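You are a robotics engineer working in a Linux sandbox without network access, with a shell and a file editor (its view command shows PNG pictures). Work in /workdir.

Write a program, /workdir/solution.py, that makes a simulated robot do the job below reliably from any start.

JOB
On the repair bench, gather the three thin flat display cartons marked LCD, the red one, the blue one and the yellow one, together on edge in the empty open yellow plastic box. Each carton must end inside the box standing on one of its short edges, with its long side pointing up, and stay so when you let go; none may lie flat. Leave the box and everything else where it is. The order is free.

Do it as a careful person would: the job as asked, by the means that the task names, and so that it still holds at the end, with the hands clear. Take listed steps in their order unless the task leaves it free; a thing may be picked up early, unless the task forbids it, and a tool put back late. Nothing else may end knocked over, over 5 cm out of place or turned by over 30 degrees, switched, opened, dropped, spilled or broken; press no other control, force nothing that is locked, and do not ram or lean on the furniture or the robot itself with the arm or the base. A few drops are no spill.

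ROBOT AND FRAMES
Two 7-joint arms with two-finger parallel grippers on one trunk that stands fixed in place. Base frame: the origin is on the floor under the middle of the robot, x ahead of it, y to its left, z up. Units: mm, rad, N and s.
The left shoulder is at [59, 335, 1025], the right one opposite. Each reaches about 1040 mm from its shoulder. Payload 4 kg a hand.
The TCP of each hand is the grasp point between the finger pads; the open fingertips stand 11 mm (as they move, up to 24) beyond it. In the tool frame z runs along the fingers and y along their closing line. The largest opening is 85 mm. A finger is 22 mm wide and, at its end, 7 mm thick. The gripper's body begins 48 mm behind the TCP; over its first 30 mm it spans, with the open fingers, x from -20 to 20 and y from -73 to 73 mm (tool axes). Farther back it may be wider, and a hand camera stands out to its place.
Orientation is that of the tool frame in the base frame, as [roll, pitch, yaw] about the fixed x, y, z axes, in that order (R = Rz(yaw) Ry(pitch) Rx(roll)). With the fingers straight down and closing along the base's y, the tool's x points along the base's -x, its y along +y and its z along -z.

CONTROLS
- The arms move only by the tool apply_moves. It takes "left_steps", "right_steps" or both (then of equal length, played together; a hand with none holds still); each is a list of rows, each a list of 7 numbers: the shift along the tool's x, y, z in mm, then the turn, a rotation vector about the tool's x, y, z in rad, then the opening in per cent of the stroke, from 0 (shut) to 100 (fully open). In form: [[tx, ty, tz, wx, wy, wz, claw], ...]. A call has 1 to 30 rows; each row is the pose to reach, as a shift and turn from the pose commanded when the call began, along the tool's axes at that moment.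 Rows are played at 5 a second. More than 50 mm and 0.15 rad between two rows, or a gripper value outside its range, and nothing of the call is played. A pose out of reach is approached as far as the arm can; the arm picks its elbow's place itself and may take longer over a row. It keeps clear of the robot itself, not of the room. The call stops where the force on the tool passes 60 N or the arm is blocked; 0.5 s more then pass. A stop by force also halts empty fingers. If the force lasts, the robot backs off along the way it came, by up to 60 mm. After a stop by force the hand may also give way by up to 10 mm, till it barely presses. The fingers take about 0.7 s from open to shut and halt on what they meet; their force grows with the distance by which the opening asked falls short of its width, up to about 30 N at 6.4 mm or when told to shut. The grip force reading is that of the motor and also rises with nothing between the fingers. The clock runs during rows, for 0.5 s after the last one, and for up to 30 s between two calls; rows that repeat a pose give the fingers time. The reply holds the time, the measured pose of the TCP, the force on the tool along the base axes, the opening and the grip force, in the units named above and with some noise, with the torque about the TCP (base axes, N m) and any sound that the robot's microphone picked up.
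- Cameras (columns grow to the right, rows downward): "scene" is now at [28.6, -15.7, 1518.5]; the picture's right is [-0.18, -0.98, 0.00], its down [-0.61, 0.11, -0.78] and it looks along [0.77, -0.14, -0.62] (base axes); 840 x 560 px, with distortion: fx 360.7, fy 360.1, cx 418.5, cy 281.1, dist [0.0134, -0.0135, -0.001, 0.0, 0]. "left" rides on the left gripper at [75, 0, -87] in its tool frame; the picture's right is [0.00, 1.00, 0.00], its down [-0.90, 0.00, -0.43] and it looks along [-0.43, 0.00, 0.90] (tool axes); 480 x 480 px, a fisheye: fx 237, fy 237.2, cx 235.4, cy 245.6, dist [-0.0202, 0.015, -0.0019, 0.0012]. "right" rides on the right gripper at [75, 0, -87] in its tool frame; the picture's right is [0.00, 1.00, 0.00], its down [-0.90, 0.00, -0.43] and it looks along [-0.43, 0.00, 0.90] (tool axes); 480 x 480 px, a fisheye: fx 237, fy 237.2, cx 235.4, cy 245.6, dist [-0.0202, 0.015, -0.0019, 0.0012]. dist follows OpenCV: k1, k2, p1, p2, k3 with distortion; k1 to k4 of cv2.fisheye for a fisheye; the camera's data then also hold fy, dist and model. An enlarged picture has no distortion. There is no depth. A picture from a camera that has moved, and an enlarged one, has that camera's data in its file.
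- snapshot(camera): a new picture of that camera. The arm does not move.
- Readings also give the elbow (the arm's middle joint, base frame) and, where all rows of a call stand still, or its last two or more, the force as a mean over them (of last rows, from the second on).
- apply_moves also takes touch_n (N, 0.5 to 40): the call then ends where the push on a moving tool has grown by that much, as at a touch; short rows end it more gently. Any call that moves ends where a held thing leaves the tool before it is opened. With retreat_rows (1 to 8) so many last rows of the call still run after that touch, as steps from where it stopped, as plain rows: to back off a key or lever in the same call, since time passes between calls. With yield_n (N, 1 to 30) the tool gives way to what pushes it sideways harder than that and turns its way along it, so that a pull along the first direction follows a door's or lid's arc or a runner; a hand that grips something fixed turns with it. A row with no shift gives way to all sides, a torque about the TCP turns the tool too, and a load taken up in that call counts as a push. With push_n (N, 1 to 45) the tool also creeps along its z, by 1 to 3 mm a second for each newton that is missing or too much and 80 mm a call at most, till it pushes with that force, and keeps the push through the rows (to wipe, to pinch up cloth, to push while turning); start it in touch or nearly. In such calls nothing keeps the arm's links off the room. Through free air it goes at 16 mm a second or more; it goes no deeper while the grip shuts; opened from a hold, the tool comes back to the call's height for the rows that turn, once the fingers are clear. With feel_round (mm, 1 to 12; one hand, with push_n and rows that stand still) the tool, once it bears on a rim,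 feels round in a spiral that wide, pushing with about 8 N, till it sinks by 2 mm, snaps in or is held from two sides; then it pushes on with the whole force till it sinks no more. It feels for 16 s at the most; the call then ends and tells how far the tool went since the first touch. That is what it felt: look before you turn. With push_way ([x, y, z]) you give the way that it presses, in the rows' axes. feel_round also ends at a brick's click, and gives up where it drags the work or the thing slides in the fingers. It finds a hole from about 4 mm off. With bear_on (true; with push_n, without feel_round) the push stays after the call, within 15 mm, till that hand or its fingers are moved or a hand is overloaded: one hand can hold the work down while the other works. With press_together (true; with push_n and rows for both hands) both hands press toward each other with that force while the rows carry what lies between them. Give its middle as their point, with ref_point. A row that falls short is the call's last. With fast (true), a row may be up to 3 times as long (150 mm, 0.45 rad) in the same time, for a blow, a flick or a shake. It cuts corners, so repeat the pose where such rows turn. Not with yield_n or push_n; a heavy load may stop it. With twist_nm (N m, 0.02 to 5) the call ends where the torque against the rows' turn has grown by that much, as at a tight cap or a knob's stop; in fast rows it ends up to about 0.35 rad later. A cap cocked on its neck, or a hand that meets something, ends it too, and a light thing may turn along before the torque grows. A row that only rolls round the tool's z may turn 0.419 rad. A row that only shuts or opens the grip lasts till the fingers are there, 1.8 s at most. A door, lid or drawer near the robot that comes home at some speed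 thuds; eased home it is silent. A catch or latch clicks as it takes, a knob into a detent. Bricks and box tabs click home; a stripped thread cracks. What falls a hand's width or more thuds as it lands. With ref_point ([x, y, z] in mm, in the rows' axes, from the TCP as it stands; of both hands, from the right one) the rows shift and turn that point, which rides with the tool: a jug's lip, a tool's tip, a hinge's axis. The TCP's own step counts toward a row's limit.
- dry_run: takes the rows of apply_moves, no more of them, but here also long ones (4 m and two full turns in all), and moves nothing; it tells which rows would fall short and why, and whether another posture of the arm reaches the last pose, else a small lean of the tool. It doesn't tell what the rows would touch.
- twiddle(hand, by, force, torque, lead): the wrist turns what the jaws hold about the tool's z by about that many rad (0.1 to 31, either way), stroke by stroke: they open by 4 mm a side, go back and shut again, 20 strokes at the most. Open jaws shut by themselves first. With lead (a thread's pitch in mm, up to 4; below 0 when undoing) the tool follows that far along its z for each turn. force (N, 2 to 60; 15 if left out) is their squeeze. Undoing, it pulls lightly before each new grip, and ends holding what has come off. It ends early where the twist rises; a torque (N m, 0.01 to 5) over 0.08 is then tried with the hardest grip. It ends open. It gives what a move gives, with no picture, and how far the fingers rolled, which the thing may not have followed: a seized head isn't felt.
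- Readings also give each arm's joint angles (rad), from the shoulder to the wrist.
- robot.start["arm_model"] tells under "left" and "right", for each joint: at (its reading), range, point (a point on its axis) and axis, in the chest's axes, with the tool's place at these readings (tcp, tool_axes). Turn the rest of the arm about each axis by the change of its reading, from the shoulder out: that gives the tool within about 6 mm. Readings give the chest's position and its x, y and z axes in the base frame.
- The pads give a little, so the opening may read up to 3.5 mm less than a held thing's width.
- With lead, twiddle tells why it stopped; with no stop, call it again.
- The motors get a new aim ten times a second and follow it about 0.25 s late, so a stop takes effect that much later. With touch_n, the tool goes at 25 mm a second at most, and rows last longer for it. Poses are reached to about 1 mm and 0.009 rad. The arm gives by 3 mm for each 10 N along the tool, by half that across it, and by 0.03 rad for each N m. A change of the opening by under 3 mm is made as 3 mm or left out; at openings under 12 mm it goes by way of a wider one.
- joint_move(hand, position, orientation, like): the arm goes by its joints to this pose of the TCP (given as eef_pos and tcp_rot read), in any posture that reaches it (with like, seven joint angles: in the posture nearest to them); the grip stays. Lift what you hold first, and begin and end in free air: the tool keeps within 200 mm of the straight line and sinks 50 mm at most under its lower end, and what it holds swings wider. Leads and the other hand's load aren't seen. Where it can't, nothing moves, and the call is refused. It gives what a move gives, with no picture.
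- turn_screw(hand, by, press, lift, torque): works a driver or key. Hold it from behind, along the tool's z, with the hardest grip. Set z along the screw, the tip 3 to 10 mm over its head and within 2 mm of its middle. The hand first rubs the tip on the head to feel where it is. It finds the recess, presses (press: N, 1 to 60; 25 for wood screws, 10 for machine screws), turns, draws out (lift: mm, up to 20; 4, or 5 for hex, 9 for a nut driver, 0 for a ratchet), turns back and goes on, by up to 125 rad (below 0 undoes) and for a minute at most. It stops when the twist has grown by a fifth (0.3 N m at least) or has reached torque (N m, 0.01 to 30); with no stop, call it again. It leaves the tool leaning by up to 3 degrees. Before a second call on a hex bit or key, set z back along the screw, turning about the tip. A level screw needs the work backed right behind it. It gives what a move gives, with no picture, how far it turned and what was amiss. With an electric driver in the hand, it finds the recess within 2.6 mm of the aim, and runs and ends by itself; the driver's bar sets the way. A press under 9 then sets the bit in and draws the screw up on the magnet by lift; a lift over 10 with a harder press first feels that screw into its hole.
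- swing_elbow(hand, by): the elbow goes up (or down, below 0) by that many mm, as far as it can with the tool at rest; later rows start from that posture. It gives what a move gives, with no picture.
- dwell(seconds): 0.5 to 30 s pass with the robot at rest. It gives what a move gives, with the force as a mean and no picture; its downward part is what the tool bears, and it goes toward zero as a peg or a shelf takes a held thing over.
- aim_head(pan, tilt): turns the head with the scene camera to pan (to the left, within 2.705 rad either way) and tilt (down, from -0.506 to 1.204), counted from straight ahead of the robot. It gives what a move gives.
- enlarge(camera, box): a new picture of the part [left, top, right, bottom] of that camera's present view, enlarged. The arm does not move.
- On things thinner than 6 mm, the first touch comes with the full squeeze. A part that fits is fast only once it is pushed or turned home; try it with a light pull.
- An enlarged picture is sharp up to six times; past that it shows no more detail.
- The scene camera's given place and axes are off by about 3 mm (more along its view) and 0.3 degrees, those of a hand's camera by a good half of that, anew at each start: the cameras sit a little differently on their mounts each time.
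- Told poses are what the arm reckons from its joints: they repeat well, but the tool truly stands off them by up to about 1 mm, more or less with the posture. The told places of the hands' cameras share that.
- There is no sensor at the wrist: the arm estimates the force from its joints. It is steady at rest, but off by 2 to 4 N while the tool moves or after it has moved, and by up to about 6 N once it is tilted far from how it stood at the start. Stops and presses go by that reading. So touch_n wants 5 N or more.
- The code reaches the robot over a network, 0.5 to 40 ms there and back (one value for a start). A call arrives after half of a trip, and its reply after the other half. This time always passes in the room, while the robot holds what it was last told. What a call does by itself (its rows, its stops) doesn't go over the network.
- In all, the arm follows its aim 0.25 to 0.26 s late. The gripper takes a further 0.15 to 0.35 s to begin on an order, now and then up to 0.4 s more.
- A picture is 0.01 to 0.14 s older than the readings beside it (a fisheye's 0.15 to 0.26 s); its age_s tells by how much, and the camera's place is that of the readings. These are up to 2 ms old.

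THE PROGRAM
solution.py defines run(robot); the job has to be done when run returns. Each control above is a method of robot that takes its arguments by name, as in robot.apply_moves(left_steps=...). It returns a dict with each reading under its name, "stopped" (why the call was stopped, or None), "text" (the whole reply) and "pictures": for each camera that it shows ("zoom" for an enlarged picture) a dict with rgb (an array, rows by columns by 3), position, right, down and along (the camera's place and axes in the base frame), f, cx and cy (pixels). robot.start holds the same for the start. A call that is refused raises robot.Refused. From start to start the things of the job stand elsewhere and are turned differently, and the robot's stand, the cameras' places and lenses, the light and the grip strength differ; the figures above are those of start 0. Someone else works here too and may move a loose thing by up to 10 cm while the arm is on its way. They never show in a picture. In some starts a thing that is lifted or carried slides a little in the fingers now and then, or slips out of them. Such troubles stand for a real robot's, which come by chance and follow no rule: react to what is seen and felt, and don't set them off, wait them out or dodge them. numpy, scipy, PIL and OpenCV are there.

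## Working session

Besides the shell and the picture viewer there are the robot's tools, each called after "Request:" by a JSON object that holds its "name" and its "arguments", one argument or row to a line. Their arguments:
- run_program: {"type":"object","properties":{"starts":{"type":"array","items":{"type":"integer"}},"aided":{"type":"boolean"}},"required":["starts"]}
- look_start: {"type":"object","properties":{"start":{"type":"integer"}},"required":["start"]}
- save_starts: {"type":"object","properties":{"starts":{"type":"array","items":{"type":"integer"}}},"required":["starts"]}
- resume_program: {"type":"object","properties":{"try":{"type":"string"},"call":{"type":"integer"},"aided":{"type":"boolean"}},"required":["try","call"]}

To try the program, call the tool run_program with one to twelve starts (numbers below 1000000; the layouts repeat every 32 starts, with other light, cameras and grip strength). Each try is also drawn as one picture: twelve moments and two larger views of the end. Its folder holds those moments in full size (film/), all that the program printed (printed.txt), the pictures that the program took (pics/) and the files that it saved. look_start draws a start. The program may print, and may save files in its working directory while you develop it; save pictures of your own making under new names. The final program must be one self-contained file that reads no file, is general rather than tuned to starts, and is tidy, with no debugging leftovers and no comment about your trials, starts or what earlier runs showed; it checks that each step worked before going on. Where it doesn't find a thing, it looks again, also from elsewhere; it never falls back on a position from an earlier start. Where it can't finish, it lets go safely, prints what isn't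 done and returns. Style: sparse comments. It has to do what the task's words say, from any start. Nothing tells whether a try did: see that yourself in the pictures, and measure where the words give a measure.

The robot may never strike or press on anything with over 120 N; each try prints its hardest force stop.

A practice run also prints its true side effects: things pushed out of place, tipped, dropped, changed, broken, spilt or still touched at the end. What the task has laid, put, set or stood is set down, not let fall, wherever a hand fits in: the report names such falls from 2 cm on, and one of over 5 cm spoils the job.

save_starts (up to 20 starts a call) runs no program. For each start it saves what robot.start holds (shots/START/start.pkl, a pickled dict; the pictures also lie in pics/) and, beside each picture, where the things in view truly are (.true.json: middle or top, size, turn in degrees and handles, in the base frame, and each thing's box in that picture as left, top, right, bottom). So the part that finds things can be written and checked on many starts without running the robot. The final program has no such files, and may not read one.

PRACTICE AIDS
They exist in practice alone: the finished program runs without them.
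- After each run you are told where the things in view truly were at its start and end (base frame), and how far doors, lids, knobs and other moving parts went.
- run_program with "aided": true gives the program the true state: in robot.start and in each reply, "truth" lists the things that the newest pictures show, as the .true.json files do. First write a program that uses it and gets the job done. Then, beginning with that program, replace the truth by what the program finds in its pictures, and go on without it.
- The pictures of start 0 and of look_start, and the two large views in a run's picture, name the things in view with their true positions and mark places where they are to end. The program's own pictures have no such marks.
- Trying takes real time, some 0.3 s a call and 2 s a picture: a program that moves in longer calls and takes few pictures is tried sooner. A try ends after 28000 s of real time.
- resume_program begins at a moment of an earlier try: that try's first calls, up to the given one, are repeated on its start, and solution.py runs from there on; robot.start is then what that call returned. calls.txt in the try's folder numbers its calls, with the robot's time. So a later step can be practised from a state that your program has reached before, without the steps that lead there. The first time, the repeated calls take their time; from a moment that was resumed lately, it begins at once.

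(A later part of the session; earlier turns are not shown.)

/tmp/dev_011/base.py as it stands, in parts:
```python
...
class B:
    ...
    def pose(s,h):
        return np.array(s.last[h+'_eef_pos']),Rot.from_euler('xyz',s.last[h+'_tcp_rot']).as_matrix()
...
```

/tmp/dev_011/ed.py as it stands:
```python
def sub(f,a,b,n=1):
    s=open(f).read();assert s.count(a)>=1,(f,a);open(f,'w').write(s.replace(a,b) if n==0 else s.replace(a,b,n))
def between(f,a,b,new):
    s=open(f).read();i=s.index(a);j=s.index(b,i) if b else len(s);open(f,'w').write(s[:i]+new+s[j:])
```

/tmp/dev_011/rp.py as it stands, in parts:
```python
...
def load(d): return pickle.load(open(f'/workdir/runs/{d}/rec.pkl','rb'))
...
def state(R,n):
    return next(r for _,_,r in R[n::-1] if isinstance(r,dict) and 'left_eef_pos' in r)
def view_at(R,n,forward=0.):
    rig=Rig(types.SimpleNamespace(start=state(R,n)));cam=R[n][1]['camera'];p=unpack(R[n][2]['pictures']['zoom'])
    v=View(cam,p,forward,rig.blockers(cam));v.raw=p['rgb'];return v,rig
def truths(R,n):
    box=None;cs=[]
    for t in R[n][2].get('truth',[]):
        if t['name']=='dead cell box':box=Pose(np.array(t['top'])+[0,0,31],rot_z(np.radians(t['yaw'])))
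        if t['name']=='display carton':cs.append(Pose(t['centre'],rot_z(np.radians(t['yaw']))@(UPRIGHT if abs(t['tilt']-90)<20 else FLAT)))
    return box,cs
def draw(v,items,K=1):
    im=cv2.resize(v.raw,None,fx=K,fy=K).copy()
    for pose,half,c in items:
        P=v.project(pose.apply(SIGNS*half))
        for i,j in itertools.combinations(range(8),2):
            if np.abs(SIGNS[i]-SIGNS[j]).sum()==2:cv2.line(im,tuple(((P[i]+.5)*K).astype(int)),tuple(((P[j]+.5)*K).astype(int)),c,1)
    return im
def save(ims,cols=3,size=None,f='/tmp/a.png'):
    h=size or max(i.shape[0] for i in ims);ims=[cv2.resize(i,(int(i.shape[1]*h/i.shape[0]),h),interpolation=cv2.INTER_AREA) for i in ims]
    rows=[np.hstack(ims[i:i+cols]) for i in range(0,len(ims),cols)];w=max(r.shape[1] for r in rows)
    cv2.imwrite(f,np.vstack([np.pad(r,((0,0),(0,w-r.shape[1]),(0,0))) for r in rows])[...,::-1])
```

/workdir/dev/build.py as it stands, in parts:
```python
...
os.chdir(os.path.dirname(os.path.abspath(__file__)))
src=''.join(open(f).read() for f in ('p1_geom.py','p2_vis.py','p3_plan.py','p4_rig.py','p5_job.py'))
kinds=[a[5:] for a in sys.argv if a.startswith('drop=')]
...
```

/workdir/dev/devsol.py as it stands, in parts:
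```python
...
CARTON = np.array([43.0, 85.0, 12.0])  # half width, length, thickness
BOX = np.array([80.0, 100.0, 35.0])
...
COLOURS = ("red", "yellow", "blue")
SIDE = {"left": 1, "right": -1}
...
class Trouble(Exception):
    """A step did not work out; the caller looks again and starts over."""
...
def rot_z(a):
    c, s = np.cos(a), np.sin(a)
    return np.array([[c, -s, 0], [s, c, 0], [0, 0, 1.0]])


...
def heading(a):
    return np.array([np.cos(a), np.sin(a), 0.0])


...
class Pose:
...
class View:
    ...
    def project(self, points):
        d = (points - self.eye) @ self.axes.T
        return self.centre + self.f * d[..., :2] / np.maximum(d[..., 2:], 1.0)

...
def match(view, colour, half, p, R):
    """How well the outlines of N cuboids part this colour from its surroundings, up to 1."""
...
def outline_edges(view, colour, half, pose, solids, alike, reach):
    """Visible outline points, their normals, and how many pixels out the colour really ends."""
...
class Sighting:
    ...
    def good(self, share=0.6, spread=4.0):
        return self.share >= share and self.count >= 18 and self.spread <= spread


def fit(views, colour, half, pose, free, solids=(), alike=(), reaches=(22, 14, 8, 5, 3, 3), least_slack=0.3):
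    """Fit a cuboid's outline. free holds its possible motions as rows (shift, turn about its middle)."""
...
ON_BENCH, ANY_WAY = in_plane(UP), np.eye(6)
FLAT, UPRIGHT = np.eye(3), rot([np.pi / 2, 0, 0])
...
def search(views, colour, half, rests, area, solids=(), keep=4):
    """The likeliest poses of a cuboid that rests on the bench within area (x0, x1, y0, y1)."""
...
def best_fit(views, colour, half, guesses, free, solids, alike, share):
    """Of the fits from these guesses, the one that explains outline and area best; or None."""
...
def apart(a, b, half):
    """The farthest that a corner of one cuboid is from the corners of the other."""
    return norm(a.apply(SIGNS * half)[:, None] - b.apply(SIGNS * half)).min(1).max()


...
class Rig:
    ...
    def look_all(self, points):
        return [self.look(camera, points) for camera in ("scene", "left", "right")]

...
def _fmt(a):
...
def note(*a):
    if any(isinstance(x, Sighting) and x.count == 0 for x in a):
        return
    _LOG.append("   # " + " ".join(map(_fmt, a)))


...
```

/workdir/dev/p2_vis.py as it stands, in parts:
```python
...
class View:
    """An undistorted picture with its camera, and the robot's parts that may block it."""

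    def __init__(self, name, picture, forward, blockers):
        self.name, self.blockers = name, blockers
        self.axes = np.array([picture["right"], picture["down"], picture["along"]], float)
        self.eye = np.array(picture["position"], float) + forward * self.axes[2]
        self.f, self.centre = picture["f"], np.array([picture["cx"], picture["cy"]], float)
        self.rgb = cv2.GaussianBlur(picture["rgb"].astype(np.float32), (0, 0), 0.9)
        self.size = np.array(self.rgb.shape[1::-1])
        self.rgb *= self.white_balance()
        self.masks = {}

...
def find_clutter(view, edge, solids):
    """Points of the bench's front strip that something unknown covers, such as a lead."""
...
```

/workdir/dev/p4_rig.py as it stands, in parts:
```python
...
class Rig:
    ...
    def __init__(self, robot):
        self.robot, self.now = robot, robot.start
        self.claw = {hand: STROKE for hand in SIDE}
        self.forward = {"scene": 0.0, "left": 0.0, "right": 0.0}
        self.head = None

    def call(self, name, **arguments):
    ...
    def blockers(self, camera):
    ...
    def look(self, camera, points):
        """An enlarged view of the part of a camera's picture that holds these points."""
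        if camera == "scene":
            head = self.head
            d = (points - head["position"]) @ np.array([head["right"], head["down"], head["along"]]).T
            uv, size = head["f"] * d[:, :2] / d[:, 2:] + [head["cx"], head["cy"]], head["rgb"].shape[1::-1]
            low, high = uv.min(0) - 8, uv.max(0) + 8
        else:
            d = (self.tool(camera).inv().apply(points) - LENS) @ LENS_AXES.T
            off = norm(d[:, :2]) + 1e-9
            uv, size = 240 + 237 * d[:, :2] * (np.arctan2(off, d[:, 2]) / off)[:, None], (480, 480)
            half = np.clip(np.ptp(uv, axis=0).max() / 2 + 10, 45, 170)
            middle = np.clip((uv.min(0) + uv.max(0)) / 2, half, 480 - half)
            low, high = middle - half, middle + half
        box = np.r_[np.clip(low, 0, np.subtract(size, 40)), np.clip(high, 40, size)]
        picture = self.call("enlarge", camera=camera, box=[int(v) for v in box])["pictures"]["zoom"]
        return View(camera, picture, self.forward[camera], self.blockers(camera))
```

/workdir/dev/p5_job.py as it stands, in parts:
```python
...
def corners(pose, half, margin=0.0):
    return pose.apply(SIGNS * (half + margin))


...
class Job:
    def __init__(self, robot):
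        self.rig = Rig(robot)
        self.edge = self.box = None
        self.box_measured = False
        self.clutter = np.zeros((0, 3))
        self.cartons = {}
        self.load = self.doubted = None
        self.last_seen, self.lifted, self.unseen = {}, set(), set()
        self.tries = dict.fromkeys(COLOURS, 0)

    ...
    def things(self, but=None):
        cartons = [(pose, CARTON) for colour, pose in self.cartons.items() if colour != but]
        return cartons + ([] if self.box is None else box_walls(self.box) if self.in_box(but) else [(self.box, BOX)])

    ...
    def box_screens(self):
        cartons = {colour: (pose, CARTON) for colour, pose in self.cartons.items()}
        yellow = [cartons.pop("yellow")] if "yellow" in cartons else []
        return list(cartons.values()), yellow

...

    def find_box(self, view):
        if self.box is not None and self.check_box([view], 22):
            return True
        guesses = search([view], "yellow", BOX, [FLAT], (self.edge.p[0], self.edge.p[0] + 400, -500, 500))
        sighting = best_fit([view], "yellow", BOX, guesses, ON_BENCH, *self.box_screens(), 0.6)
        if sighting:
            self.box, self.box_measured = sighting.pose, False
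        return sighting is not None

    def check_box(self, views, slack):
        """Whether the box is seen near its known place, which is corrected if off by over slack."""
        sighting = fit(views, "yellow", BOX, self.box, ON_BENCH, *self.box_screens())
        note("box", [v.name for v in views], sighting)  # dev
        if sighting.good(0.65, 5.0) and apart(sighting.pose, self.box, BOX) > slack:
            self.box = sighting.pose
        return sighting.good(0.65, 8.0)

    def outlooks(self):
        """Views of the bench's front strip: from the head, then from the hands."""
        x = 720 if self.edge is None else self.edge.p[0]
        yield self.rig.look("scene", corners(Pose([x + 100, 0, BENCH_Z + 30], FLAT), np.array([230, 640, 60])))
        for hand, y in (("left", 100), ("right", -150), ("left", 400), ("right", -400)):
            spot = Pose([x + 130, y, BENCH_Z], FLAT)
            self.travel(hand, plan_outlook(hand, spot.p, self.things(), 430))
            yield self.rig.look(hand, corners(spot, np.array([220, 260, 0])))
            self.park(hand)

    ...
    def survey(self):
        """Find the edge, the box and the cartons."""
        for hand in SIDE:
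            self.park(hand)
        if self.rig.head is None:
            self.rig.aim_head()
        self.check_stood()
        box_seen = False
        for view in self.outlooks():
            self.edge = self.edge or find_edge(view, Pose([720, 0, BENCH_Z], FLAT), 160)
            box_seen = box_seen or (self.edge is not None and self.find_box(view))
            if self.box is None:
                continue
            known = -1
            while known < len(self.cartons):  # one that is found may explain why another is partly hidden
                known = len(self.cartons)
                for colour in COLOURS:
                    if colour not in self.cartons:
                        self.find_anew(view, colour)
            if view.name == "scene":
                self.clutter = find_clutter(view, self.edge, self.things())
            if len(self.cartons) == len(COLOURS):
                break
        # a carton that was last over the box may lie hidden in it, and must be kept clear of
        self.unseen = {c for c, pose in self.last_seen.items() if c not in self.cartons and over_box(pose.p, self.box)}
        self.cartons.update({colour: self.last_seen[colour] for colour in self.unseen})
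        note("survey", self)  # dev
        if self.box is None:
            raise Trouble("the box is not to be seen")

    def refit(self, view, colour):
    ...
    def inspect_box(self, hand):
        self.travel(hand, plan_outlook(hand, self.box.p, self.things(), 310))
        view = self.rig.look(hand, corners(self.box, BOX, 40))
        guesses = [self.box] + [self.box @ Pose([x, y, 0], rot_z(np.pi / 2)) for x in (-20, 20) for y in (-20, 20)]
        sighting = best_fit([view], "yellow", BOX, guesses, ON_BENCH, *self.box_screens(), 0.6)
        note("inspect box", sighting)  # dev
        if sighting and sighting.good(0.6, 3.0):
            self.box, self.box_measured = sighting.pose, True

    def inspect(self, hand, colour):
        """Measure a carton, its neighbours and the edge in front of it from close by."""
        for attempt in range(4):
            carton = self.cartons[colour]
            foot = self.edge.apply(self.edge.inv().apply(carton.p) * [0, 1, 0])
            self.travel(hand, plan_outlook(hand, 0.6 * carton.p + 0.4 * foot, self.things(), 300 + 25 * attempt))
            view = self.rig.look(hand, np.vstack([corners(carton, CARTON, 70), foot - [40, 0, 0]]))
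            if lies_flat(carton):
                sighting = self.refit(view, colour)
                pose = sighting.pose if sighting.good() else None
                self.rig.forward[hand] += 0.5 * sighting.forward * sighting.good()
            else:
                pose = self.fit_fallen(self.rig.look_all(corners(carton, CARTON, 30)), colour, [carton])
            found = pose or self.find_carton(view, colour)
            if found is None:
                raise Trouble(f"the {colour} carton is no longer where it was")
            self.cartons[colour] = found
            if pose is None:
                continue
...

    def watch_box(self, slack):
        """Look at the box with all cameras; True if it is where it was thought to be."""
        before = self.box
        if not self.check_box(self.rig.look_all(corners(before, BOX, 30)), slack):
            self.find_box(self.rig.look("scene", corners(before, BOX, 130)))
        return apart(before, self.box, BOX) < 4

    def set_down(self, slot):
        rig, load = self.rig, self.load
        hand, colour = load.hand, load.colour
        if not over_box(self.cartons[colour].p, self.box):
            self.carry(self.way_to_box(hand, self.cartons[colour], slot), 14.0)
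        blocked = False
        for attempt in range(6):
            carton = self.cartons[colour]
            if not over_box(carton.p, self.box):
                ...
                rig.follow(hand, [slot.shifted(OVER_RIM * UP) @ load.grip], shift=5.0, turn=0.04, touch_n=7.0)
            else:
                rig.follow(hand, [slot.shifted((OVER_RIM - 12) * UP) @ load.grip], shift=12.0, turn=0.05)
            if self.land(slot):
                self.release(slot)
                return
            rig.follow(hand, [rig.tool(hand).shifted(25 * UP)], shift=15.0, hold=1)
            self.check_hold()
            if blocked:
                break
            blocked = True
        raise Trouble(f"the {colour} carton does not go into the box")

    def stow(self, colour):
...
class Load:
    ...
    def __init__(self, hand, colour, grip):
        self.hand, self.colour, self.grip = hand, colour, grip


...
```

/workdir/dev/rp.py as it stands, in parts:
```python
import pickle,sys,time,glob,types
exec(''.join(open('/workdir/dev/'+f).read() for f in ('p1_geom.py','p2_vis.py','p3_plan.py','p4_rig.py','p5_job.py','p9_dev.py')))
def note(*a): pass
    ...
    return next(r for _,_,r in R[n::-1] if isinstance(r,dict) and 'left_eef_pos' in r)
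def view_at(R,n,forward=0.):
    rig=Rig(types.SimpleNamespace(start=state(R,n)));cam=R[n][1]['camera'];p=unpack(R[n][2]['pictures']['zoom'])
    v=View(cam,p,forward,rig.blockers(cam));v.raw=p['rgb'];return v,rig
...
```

```bash
cd /workdir/dev; cat > /tmp/v.py <<'E'
exec(open('/workdir/dev/rp.py').read())
R=load('013_start32')
ims=[]
box=Pose([851.5,-44.4,835],rot_z(np.radians(71.5+90)))
bt,_=truths(R,116)
for b in (box,Pose([851.5,-44.4,835],rot_z(np.radians(71.5)))):
    print(apart(b,bt,BOX))
    if apart(b,bt,BOX)<15: B=b
red=Pose([868,-50,889],rot_z(np.radians(-17.5))@UPRIGHT); blue=Pose([803.9,-76.3,988.6],rot_z(np.radians(-17.7))@UPRIGHT)
sol=[(red,CARTON),(blue,CARTON)]
for n in (116,117,118):
    v,rig=view_at(R,n)
    im=draw(v,[(B,BOX,(0,255,0))])
    pts,normal,off,found,scale=outline_edges(v,'yellow',BOX,B,sol,[],3)
    print(n,len(pts),found.sum(),np.round(off/scale,0))
    for p,f,o in zip(v.project(pts),found,off/scale):
        cv2.circle(im,tuple(p.astype(int)),4,(0,0,255) if f and abs(o)<3 else (255,0,0),-1)
    ims.append(im)
    s=fit([v],'yellow',BOX,B,ON_BENCH,sol,[]);print(_fmt(s))
save(ims,3,520)
E
python3 /tmp/v.py
```

```text
31.10145115134482
3.441588353574781
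116 38 11 [-1.  0. -1. -0. -1.  0. -1. -1.  1.  1. -0. -0. -1. -0. -1. -1. -0. -1. -0. -0. -0. -0.  1. -0.  6.  6.  6.  6.  6.  6.  6.  6.  6.  6.  6.  6.  5.  5.]
[[853.8 -37.5 835. ] yaw 71.6 up2 tilt 0.0 share 0.84 n 32 spread 60.0 fwd -3.3]
117 50 44 [-2. -2. -1. -1. -1. -2. -2. -2. -4. -4. -4. -4. -4. -4. -4. -4. -4. -4. -4. -4. -4. -4. -4. -4. -5. -5. -1. -1. -2. -2.  2.  1.  2.  2.  0.  0.  2.  1.  1.  1.  1.  1.  2.  2.  1.  1.  1.  1.  2.
  1.]
[[850.2 -42.8 835. ] yaw 69.0 up2 tilt 0.0 share 0.72 n 36 spread 2.6 fwd -3.5]
118 23 23 [ 2.  2. -0. -5. -5. -5. -3. -2. -2. -2. -2. -2. -2. -2. -3. -3. -2. -3. -2. -2. -2. -2. -4.]
[[853.7 -46.9 835. ] yaw 71.7 up2 tilt 0.0 share 1.00 n 23 spread 1.6 fwd -1.8]
```

View /tmp/a.png

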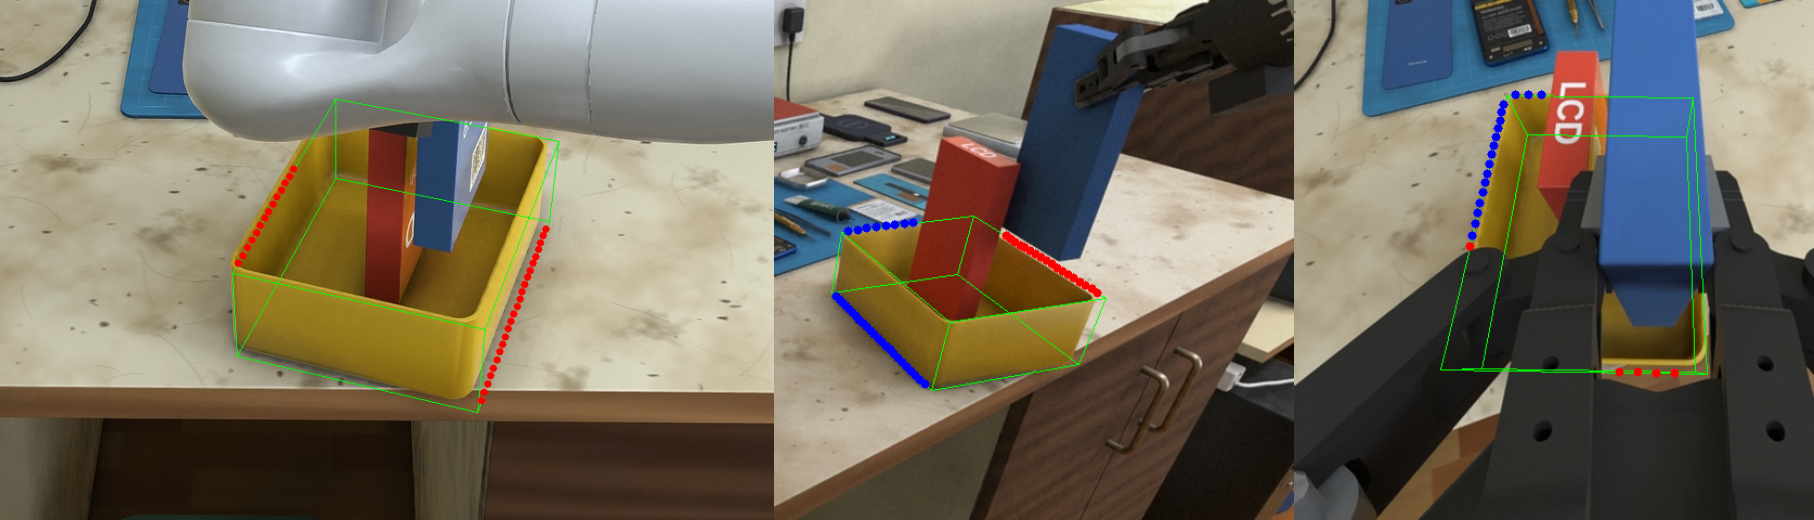

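```bash
cd /workdir/dev; cat > /tmp/e.py <<'E'
exec(open('ed.py').read())
f='p5_job.py'
between(f,'    def find_box(self, view):','    def outlooks(self):','''    def find_box(self, view):
        if self.box is not None and self.check_box([view], 22).good(0.65, 8.0):
            return True
        guesses = search([view], "yellow", BOX, [FLAT], (self.edge.p[0], self.edge.p[0] + 400, -500, 500))
        sighting = best_fit([view], "yellow", BOX, guesses, ON_BENCH, *self.box_screens(), 0.6)
        if sighting:
            self.box, self.box_measured = sighting.pose, False
        return sighting is not None

    def check_box(self, views, slack):
        """Fit the box near its known place, which is corrected if clearly off by over slack."""
        sighting = fit(views, "yellow", BOX, self.box, ON_BENCH, *self.box_screens())
        note("box", [v.name for v in views], sighting)  # dev
        if sighting.good(0.65, 5.0) and apart(sighting.pose, self.box, BOX) > slack:
            self.box = sighting.pose
        return sighting

''')
between(f,'    def watch_box(self, slack):','    def set_down(self, slot):','''    def watch_box(self, slack):
        """Look at the box with all cameras; True unless they show it clearly better at another place."""
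        before, (x, y, _) = self.box, self.box.p
        known = self.check_box(self.rig.look_all(corners(before, BOX, 30)), slack)
        if known.share < 0.65:
            views = self.rig.look_all(corners(before, BOX, 110))
            guesses = search(views[:1], "yellow", BOX, [FLAT], (x - 120, x + 120, y - 120, y + 120), keep=8)
            rival = best_fit(views, "yellow", BOX, guesses + [known.pose], ON_BENCH, *self.box_screens(), 0.55)
            note("rival", rival)  # dev
            if rival and apart(rival.pose, before, BOX) > 14:
                if rival.share > known.share + 0.15 or apart(rival.pose, known.pose, BOX) < 6:
                    self.box, self.box_measured = rival.pose, False
        return apart(before, self.box, BOX) < 4

''')
sub(f,'''            if blocked:
                break
            blocked = True
        raise''','''            if blocked:
                break
            blocked = True
        self.box_measured = False
        raise''')
E
python3 /tmp/e.py; grep -n "check_box" p*.py; cat p1_geom.py | sed -n 1,110p
```

```text
p5_job.py:125:        if self.box is not None and self.check_box([view], 22).good(0.65, 8.0):
p5_job.py:133:    def check_box(self, views, slack):
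p5_job.py:234:            self.check_box([view], 12)
p5_job.py:425:        known = self.check_box(self.rig.look_all(corners(before, BOX, 30)), slack)
"""Stand the three LCD cartons on their short edges in the yellow box.

A carton is wider than the gripper opens, so it is drawn over the bench's front edge with the
fingertips, pinched at the overhanging corner, turned upright and set down in the box.
"""
import functools
import itertools

import cv2
import numpy as np
from scipy.ndimage import binary_erosion, binary_fill_holes, map_coordinates
from scipy.spatial.transform import Rotation

UP = np.array([0.0, 0.0, 1.0])
BENCH_Z = 800.0
CARTON = np.array([43.0, 85.0, 12.0])  # half width, length, thickness
BOX = np.array([80.0, 100.0, 35.0])
BOX_WALL, BOX_FLOOR = 3.0, 4.0
FREE_STRIP = 285.0  # depth of the bench in front of the tools and the mat
COLOURS = ("red", "yellow", "blue")

SIDE = {"left": 1, "right": -1}
UPPER_ARM, FOREARM, HAND = 420.7, 314.4, 309.5
STROKE = 85.0
LENS = np.array([75.0, 0.0, -87.0])
LENS_AXES = np.array([[0.0, 1.0, 0.0], [-0.903, 0.0, -0.43], [-0.43, 0.0, 0.903]])
Q_LOW = np.array([-3.054, -2.199, -3.054, 0.035, -3.054, -2.042, -3.054])
Q_HIGH = np.array([3.054, 2.199, 3.054, 2.53, 3.054, 2.042, 3.054])


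class Trouble(Exception):
    """A step did not work out; the caller looks again and starts over."""


# ---------------------------------------------------------------- geometry

def norm(v):
    return np.linalg.norm(v, axis=-1)


def rot(v):
    return Rotation.from_rotvec(v).as_matrix()


def rotvec(R):
    return Rotation.from_matrix(R).as_rotvec()


def rot_z(a):
    c, s = np.cos(a), np.sin(a)
    return np.array([[c, -s, 0], [s, c, 0], [0, 0, 1.0]])


def rot_y(a):
    c, s = np.cos(a), np.sin(a)
    return np.array([[c, 0, s], [0, 1.0, 0], [-s, 0, c]])


def heading(a):
    return np.array([np.cos(a), np.sin(a), 0.0])


def tool_frame(ahead, up, tilt):
    """Fingers leaning from -up toward ahead by tilt, with the camera on the upper side."""
    z = np.sin(tilt) * ahead - np.cos(tilt) * up
    x = np.cos(tilt) * ahead + np.sin(tilt) * up
    return np.column_stack([x, np.cross(z, x), z])


class Pose:
    def __init__(self, p, R):
        self.p, self.R = np.array(p, float), np.array(R, float)

    def __matmul__(self, other):
        return Pose(self.p + self.R @ other.p, self.R @ other.R)

    def inv(self):
        return Pose(-self.R.T @ self.p, self.R.T)

    def apply(self, points):
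        return points @ self.R.T + self.p

    def shifted(self, d):
        return Pose(self.p + d, self.R)

    def toward(self, other, t):
        return Pose(self.p + t * (other.p - self.p), self.R @ rot(t * rotvec(self.R.T @ other.R)))

    def steps_to(self, other, shift, turn):
        n = max(norm(other.p - self.p) / shift, norm(rotvec(self.R.T @ other.R)) / turn)
        n = max(1, int(np.ceil(n)))
        return [self.toward(other, (i + 1) / n) for i in range(n)]


SIGNS = np.array(list(itertools.product((-1.0, 1.0), repeat=3)))


def edge_samples(n, inset=0.0):
    """Points along the twelve edges of the unit cube, and the axis each edge runs along."""
    points, axes = [], []
    for axis in range(3):
        for a, b in itertools.product((-1.0, 1.0), repeat=2):
            for t in np.linspace(-1 + inset, 1 - inset, n[axis]):
                points.append(np.insert([a, b], axis, t))
                axes.append(axis)
    return np.array(points), np.array(axes)


def distance(points, solids):
    """Signed distance of each point from the nearest of the (pose, half size) cuboids."""
```

```bash
cd /workdir/dev; cat > t_box.py <<'E'
exec(open('/workdir/dev/rp.py').read())
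import re,multiprocessing as mp
def one(d):
    R=load(d);out=[];rng=np.random.default_rng(len(d));n=0;calls=[];cart={}
    for line in open(f'/workdir/runs/{d}/log.txt'):
        m=re.match(r'(\d+) ',line)
        if m:n=int(m.group(1))
        def P(s):
            m=re.search(r'\[+ *(-?[\d.]+) +(-?[\d.]+) +(-?[\d.]+) *\] yaw (-?[\d.]+) up(\d)',s)
            x,y,z,yaw,up=map(float,m.groups())
            return Pose([x,y,z],rot_z(np.radians(yaw))@(UPRIGHT if up==1 else FLAT))
        if '# survey' in line:
            cart={s.split()[0]:P(s) for s in line.split('|')[1:-1]}
        m=re.search(r'# held (\w+) \[\[',line)
        if m:cart[m.group(1)]=P(line)
        if "# box ['scene', 'left'" in line:calls.append((n,dict(cart)))
    for n,cart in calls:
        views=[view_at(R,k)[0] for k in (n-2,n-1,n)]
        box=truths(R,n-2)[0] or truths(R,n-1)[0]
        if box is None:continue
        res=[]
        for shift in (2,25,70):
            a=rng.uniform(0,6.28)
            job=Job(types.SimpleNamespace(start=state(R,n)));job.cartons=cart
            job.box=Pose(box.p+shift*heading(a),rot_z(rng.uniform(-1,1)*shift/300)@box.R)
            job.rig.look_all=lambda p:views
            job.watch_box(12);res.append(round(apart(job.box,box,BOX)))
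        out.append((d,n,res))
    return out
if __name__=='__main__':
    ds=[p.split('/')[-1] for p in sorted(glob.glob('/workdir/runs/013_*'))]
    with mp.Pool(6) as pool:allr=sum(pool.map(one,ds),[])
    a=np.array([r for *_,r in allr]);print(len(a),'over 15:',(a>15).sum(0),'over 8',(a>8).sum(0))
    for r in allr:
        if max(r[2])>15:print(r)
E
nproc; time OMP_NUM_THREADS=1 python3 t_box.py
```

```text
2
106 over 15: [ 1 16 12] over 8 [ 2 21 20]
('013_start19', 66, [3, 28, 71])
('013_start2', 67, [16, 32, 13])
('013_start2', 129, [3, 5, 98])
('013_start2', 311, [3, 32, 4])
('013_start2', 330, [2, 29, 5])
('013_start2', 347, [14, 25, 92])
('013_start2', 355, [2, 28, 10])
('013_start2', 427, [2, 35, 91])
('013_start22', 58, [3, 27, 5])
('013_start3', 60, [3, 34, 14])
('013_start32', 118, [2, 30, 56])
('013_start32', 297, [2, 4, 52])
('013_start32', 301, [3, 4, 52])
('013_start32', 334, [3, 26, 4])
('013_start32', 410, [3, 5, 89])
('013_start32', 528, [2, 7, 52])
('013_start34', 113, [2, 31, 71])
('013_start34', 220, [2, 4, 89])
('013_start40', 120, [2, 30, 3])
('013_start54', 59, [3, 27, 71])
('013_start54', 172, [2, 30, 8])
('013_start8', 232, [2, 27, 2])
real	0m40.444s
user	1m4.246s
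sys	0m1.099s
```

```bash
cd /workdir/dev; cat > /tmp/e.py <<'E'
exec(open('ed.py').read())
f='p5_job.py'
sub(f,'''        if sighting and sighting.good(0.6, 3.0):
            self.box, self.box_measured = sighting.pose, True
''','''        if sighting and sighting.good(0.6, 3.0):
            self.box, self.box_measured = sighting.pose, True
            # the close look also tells how far off the head camera's told place is
            afar = fit([self.overview], "yellow", BOX, self.box, ON_BENCH, *self.box_screens())
            if afar.good(0.7, 4.0) and apart(afar.pose, self.box, BOX) < 25:
                self.rig.head_error += self.box.p - afar.pose.p
            note("head", afar, self.rig.head_error)  # dev
''')
sub(f,'''            if self.box is None:
                continue
            known = -1''','''            if view.name == "scene":
                self.overview = view
            if self.box is None:
                continue
            known = -1''')
sub(f,'''            if view.name == "scene":
                self.clutter = find_clutter(view, self.edge, self.things())
            if len(self.cartons) == len(COLOURS):
                break
''','''            if len(self.cartons) == len(COLOURS):
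                break
''')
sub(f,'''        note("survey", self)  # dev
        if self.box is None:
            raise Trouble("the box is not to be seen")
''','''        if self.box is None:
            raise Trouble("the box is not to be seen")
        self.clutter = find_clutter(self.overview, self.edge, self.things())
        note("survey", self)  # dev
''')
sub(f,'self.edge = self.box = None','self.edge = self.box = self.overview = None')
f='p4_rig.py'
sub(f,'''        self.forward = {"scene": 0.0, "left": 0.0, "right": 0.0}
        self.head = None
''','''        self.head, self.head_error = None, np.zeros(3)
        self.lens_error = dict.fromkeys(SIDE, 0.0)
''')
sub(f,'''        return View(camera, picture, self.forward[camera], self.blockers(camera))''','''        error = self.head_error if camera == "scene" else self.lens_error[camera] * np.array(picture["along"])
        return View(camera, picture, error, self.blockers(camera))''')
sub('p5_job.py','self.rig.forward[hand]','self.rig.lens_error[hand]')
f='p2_vis.py'
sub(f,'def __init__(self, name, picture, forward, blockers):','def __init__(self, name, picture, error, blockers):')
sub(f,'np.array(picture["position"], float) + forward * self.axes[2]','np.array(picture["position"], float) + error')
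sub('rp.py',"def view_at(R,n,forward=0.):","def view_at(R,n,forward=np.zeros(3)):")
sub('t_box.py',"    for n,cart in calls:\n        views=[view_at(R,k)[0] for k in (n-2,n-1,n)]","""    txt=open(f'/workdir/runs/{d}/log.txt').read()
    err=P(txt.split('# inspect box')[1]).p-P(txt.split('# survey')[1].split(' box ')[1]).p
    for n,cart in calls:
        views=[view_at(R,k,err*(k==n-2))[0] for k in (n-2,n-1,n)]""")
E
python3 /tmp/e.py; grep -n "forward" p*.py; time OMP_NUM_THREADS=1 python3 t_box.py
```

```text
p2_vis.py:145:    def __init__(self, pose, share, count, spread, forward):
p2_vis.py:146:        self.pose, self.share, self.count, self.spread, self.forward = pose, share, count, spread, forward
p5_job.py:226:                self.rig.lens_error[hand] += 0.5 * sighting.forward * sighting.good()
p9_dev.py:13:        return "[%s share %.2f n %d spread %.1f fwd %.1f]" % (_fmt(a.pose), a.share, a.count, a.spread, a.forward)
106 over 15: [ 0  9 11] over 8 [ 0 12 15]
('013_start0', 172, [2, 27, 2])
('013_start19', 66, [3, 28, 71])
('013_start2', 133, [2, 5, 80])
('013_start2', 318, [2, 3, 59])
('013_start2', 347, [2, 25, 92])
('013_start2', 355, [2, 3, 74])
('013_start22', 58, [3, 27, 4])
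('013_start3', 60, [3, 34, 14])
('013_start34', 113, [2, 4, 71])
('013_start34', 220, [2, 3, 89])
('013_start34', 227, [2, 3, 59])
('013_start40', 120, [2, 30, 3])
('013_start54', 59, [3, 27, 2])
('013_start54', 172, [2, 30, 1])
('013_start8', 68, [2, 8, 55])
('013_start8', 167, [2, 10, 83])
('013_start8', 232, [2, 27, 81])
real	0m25.604s
user	0m44.132s
sys	0m0.639s
```

```bash
cd /workdir/runs; grep -n -B7 -A6 "left the tool" 013_start34/log.txt 013_start54/log.txt | grep -v enlarge | sed 's/ up2 tilt 0.0//; s/ q\[[^]]*\]//' | cut -c1-230 | head -70
```

```text
013_start34/log.txt-129-   # still blue [[ 807.7 -422.8  812. ] yaw 30.4 share 0.96 n 52 spread 3.1 fwd 0.1] 2.63
013_start34/log.txt-130-81 apply_moves r13 touch_n=5.0 t140 p[ 827.6 -423.5  846.8] F[-1.7 -0.9  1.5] op60.5 STOP stopped in row 13 (right hand): touch
013_start34/log.txt-131-82 dwell
013_start34/log.txt-133-   # still blue [[ 807.2 -423.   812. ] yaw 29.8 share 0.75 n 36 spread 3.1 fwd -0.8] 4.16
013_start34/log.txt-134-84 apply_moves r15 push_n=10.0 t145 p[ 747.1 -461.1  845.9] F[ 2.5 -0.4 11.3] op61.6
013_start34/log.txt-135-      T C[729, -463, 812] y47 t0
013_start34/log.txt:136:85 apply_moves r4 t146 p[ 743.9 -462.6  876.6] F[-0.6 -2.4 -2.8] op60.5 STOP stopped in row 3 (right hand): the held thing left the tool
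013_start34/log.txt-137-      T C[725, -464, 812] y47 t0
013_start34/log.txt-138-86 joint_move r t148 p[ 691.2 -457.2  996.3] F[-1.4 -3.1 -0.8] op60.5
013_start34/log.txt-139-87 dwell
013_start34/log.txt-141-   # refit right blue [[ 727.8 -464.4  812. ] yaw 46.5 share 0.99 n 71 spread 0.4 fwd 0.5]
013_start34/log.txt-142-   # box ['right'] [[864.  -71.8 835. ] yaw 65.1 share 0.96 n 23 spread 60.0 fwd 0.0]
--
013_start34/log.txt-255-160 apply_moves l11 touch_n=8.0 t259 p[667.4 270.2 812.5] F[-1.4  1.6 -0.3] op48.3
013_start34/log.txt-256-161 apply_moves l6 t262 p[667.5 270.3 813. ] F[-1.   1.6 -0.3] op23.7
013_start34/log.txt-257-      T C[726, 257, 813] y49 t0
013_start34/log.txt-261-   # held yellow [[728.6 255.9 813.2] yaw 48.4 up2 tilt 0.2 share 0.93 n 199 spread 3.1 fwd -3.5] ([-29.8  55.3   0. ], 64.81)
013_start34/log.txt:262:165 apply_moves l21 t266 p[771.8 240.7 913.8] F[-1.2  3.6 -1.8] op0.0 STOP stopped in row 21 (left hand): the held thing left the tool
013_start34/log.txt-263-      T C[821, 153, 812] y24 t0
013_start34/log.txt-264-   # TROUBLE the yellow carton has slipped out
013_start34/log.txt-265-166 apply_moves l11 t269 p[ 701.7  244.4 1042.2] F[-1.8  2.6 -0.7] op0.0
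013_start34/log.txt-266-167 joint_move l t275 p[ 556.1  596.6 1099.5] F[-0.6  1.   0.5] op0.0
013_start34/log.txt-267-168 joint_move l t279 p[516.9 544.9 971.1] F[-0.8  0.9  0.1] op0.0
013_start34/log.txt-268-169 joint_move l t282 p[ 520.6  540.4 1089.9] F[-1.6  1.8 -2. ] op0.0
--
013_start54/log.txt-30-   # still red [[916.9 187.5 812. ] yaw -0.3 share 0.64 n 30 spread 3.1 fwd -3.6] 3.08
013_start54/log.txt-31-20 apply_moves l13 touch_n=5.0 t38 p[928.4 182.  840.7] F[-1.7  0.2  0.9] op81.2 STOP stopped in row 13 (left hand): touch
013_start54/log.txt-32-21 dwell
013_start54/log.txt-34-   # still red [[916.5 187.7 812. ] yaw -0.3 share 0.82 n 33 spread 3.1 fwd -4.3] 2.57
013_start54/log.txt-35-23 apply_moves l21 push_n=10.0 t44 p[795.6 190.8 839.6] F[ 3.1  1.5 12.1] op82.4
013_start54/log.txt-36-      T C[785, 185, 812] y34 t0
013_start54/log.txt:37:24 apply_moves l4 t46 p[791.1 192.4 873.9] F[ 0.5  1.6 -1.3] op81.2 STOP stopped in row 4 (left hand): the held thing left the tool
013_start54/log.txt-38-      T C[781, 185, 812] y34 t0
013_start54/log.txt-39-25 joint_move l t47 p[771.9 189.6 972.1] F[ 1.3  2.3 -1.6] op81.2
013_start54/log.txt-40-26 joint_move l t49 p[743.2 194.3 996.5] F[ 1.   1.8 -0.8] op81.2
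013_start54/log.txt-41-27 dwell
013_start54/log.txt-43-   # refit left red [[780.7 184.5 812. ] yaw 34.0 share 0.96 n 73 spread 0.4 fwd -3.8]
```

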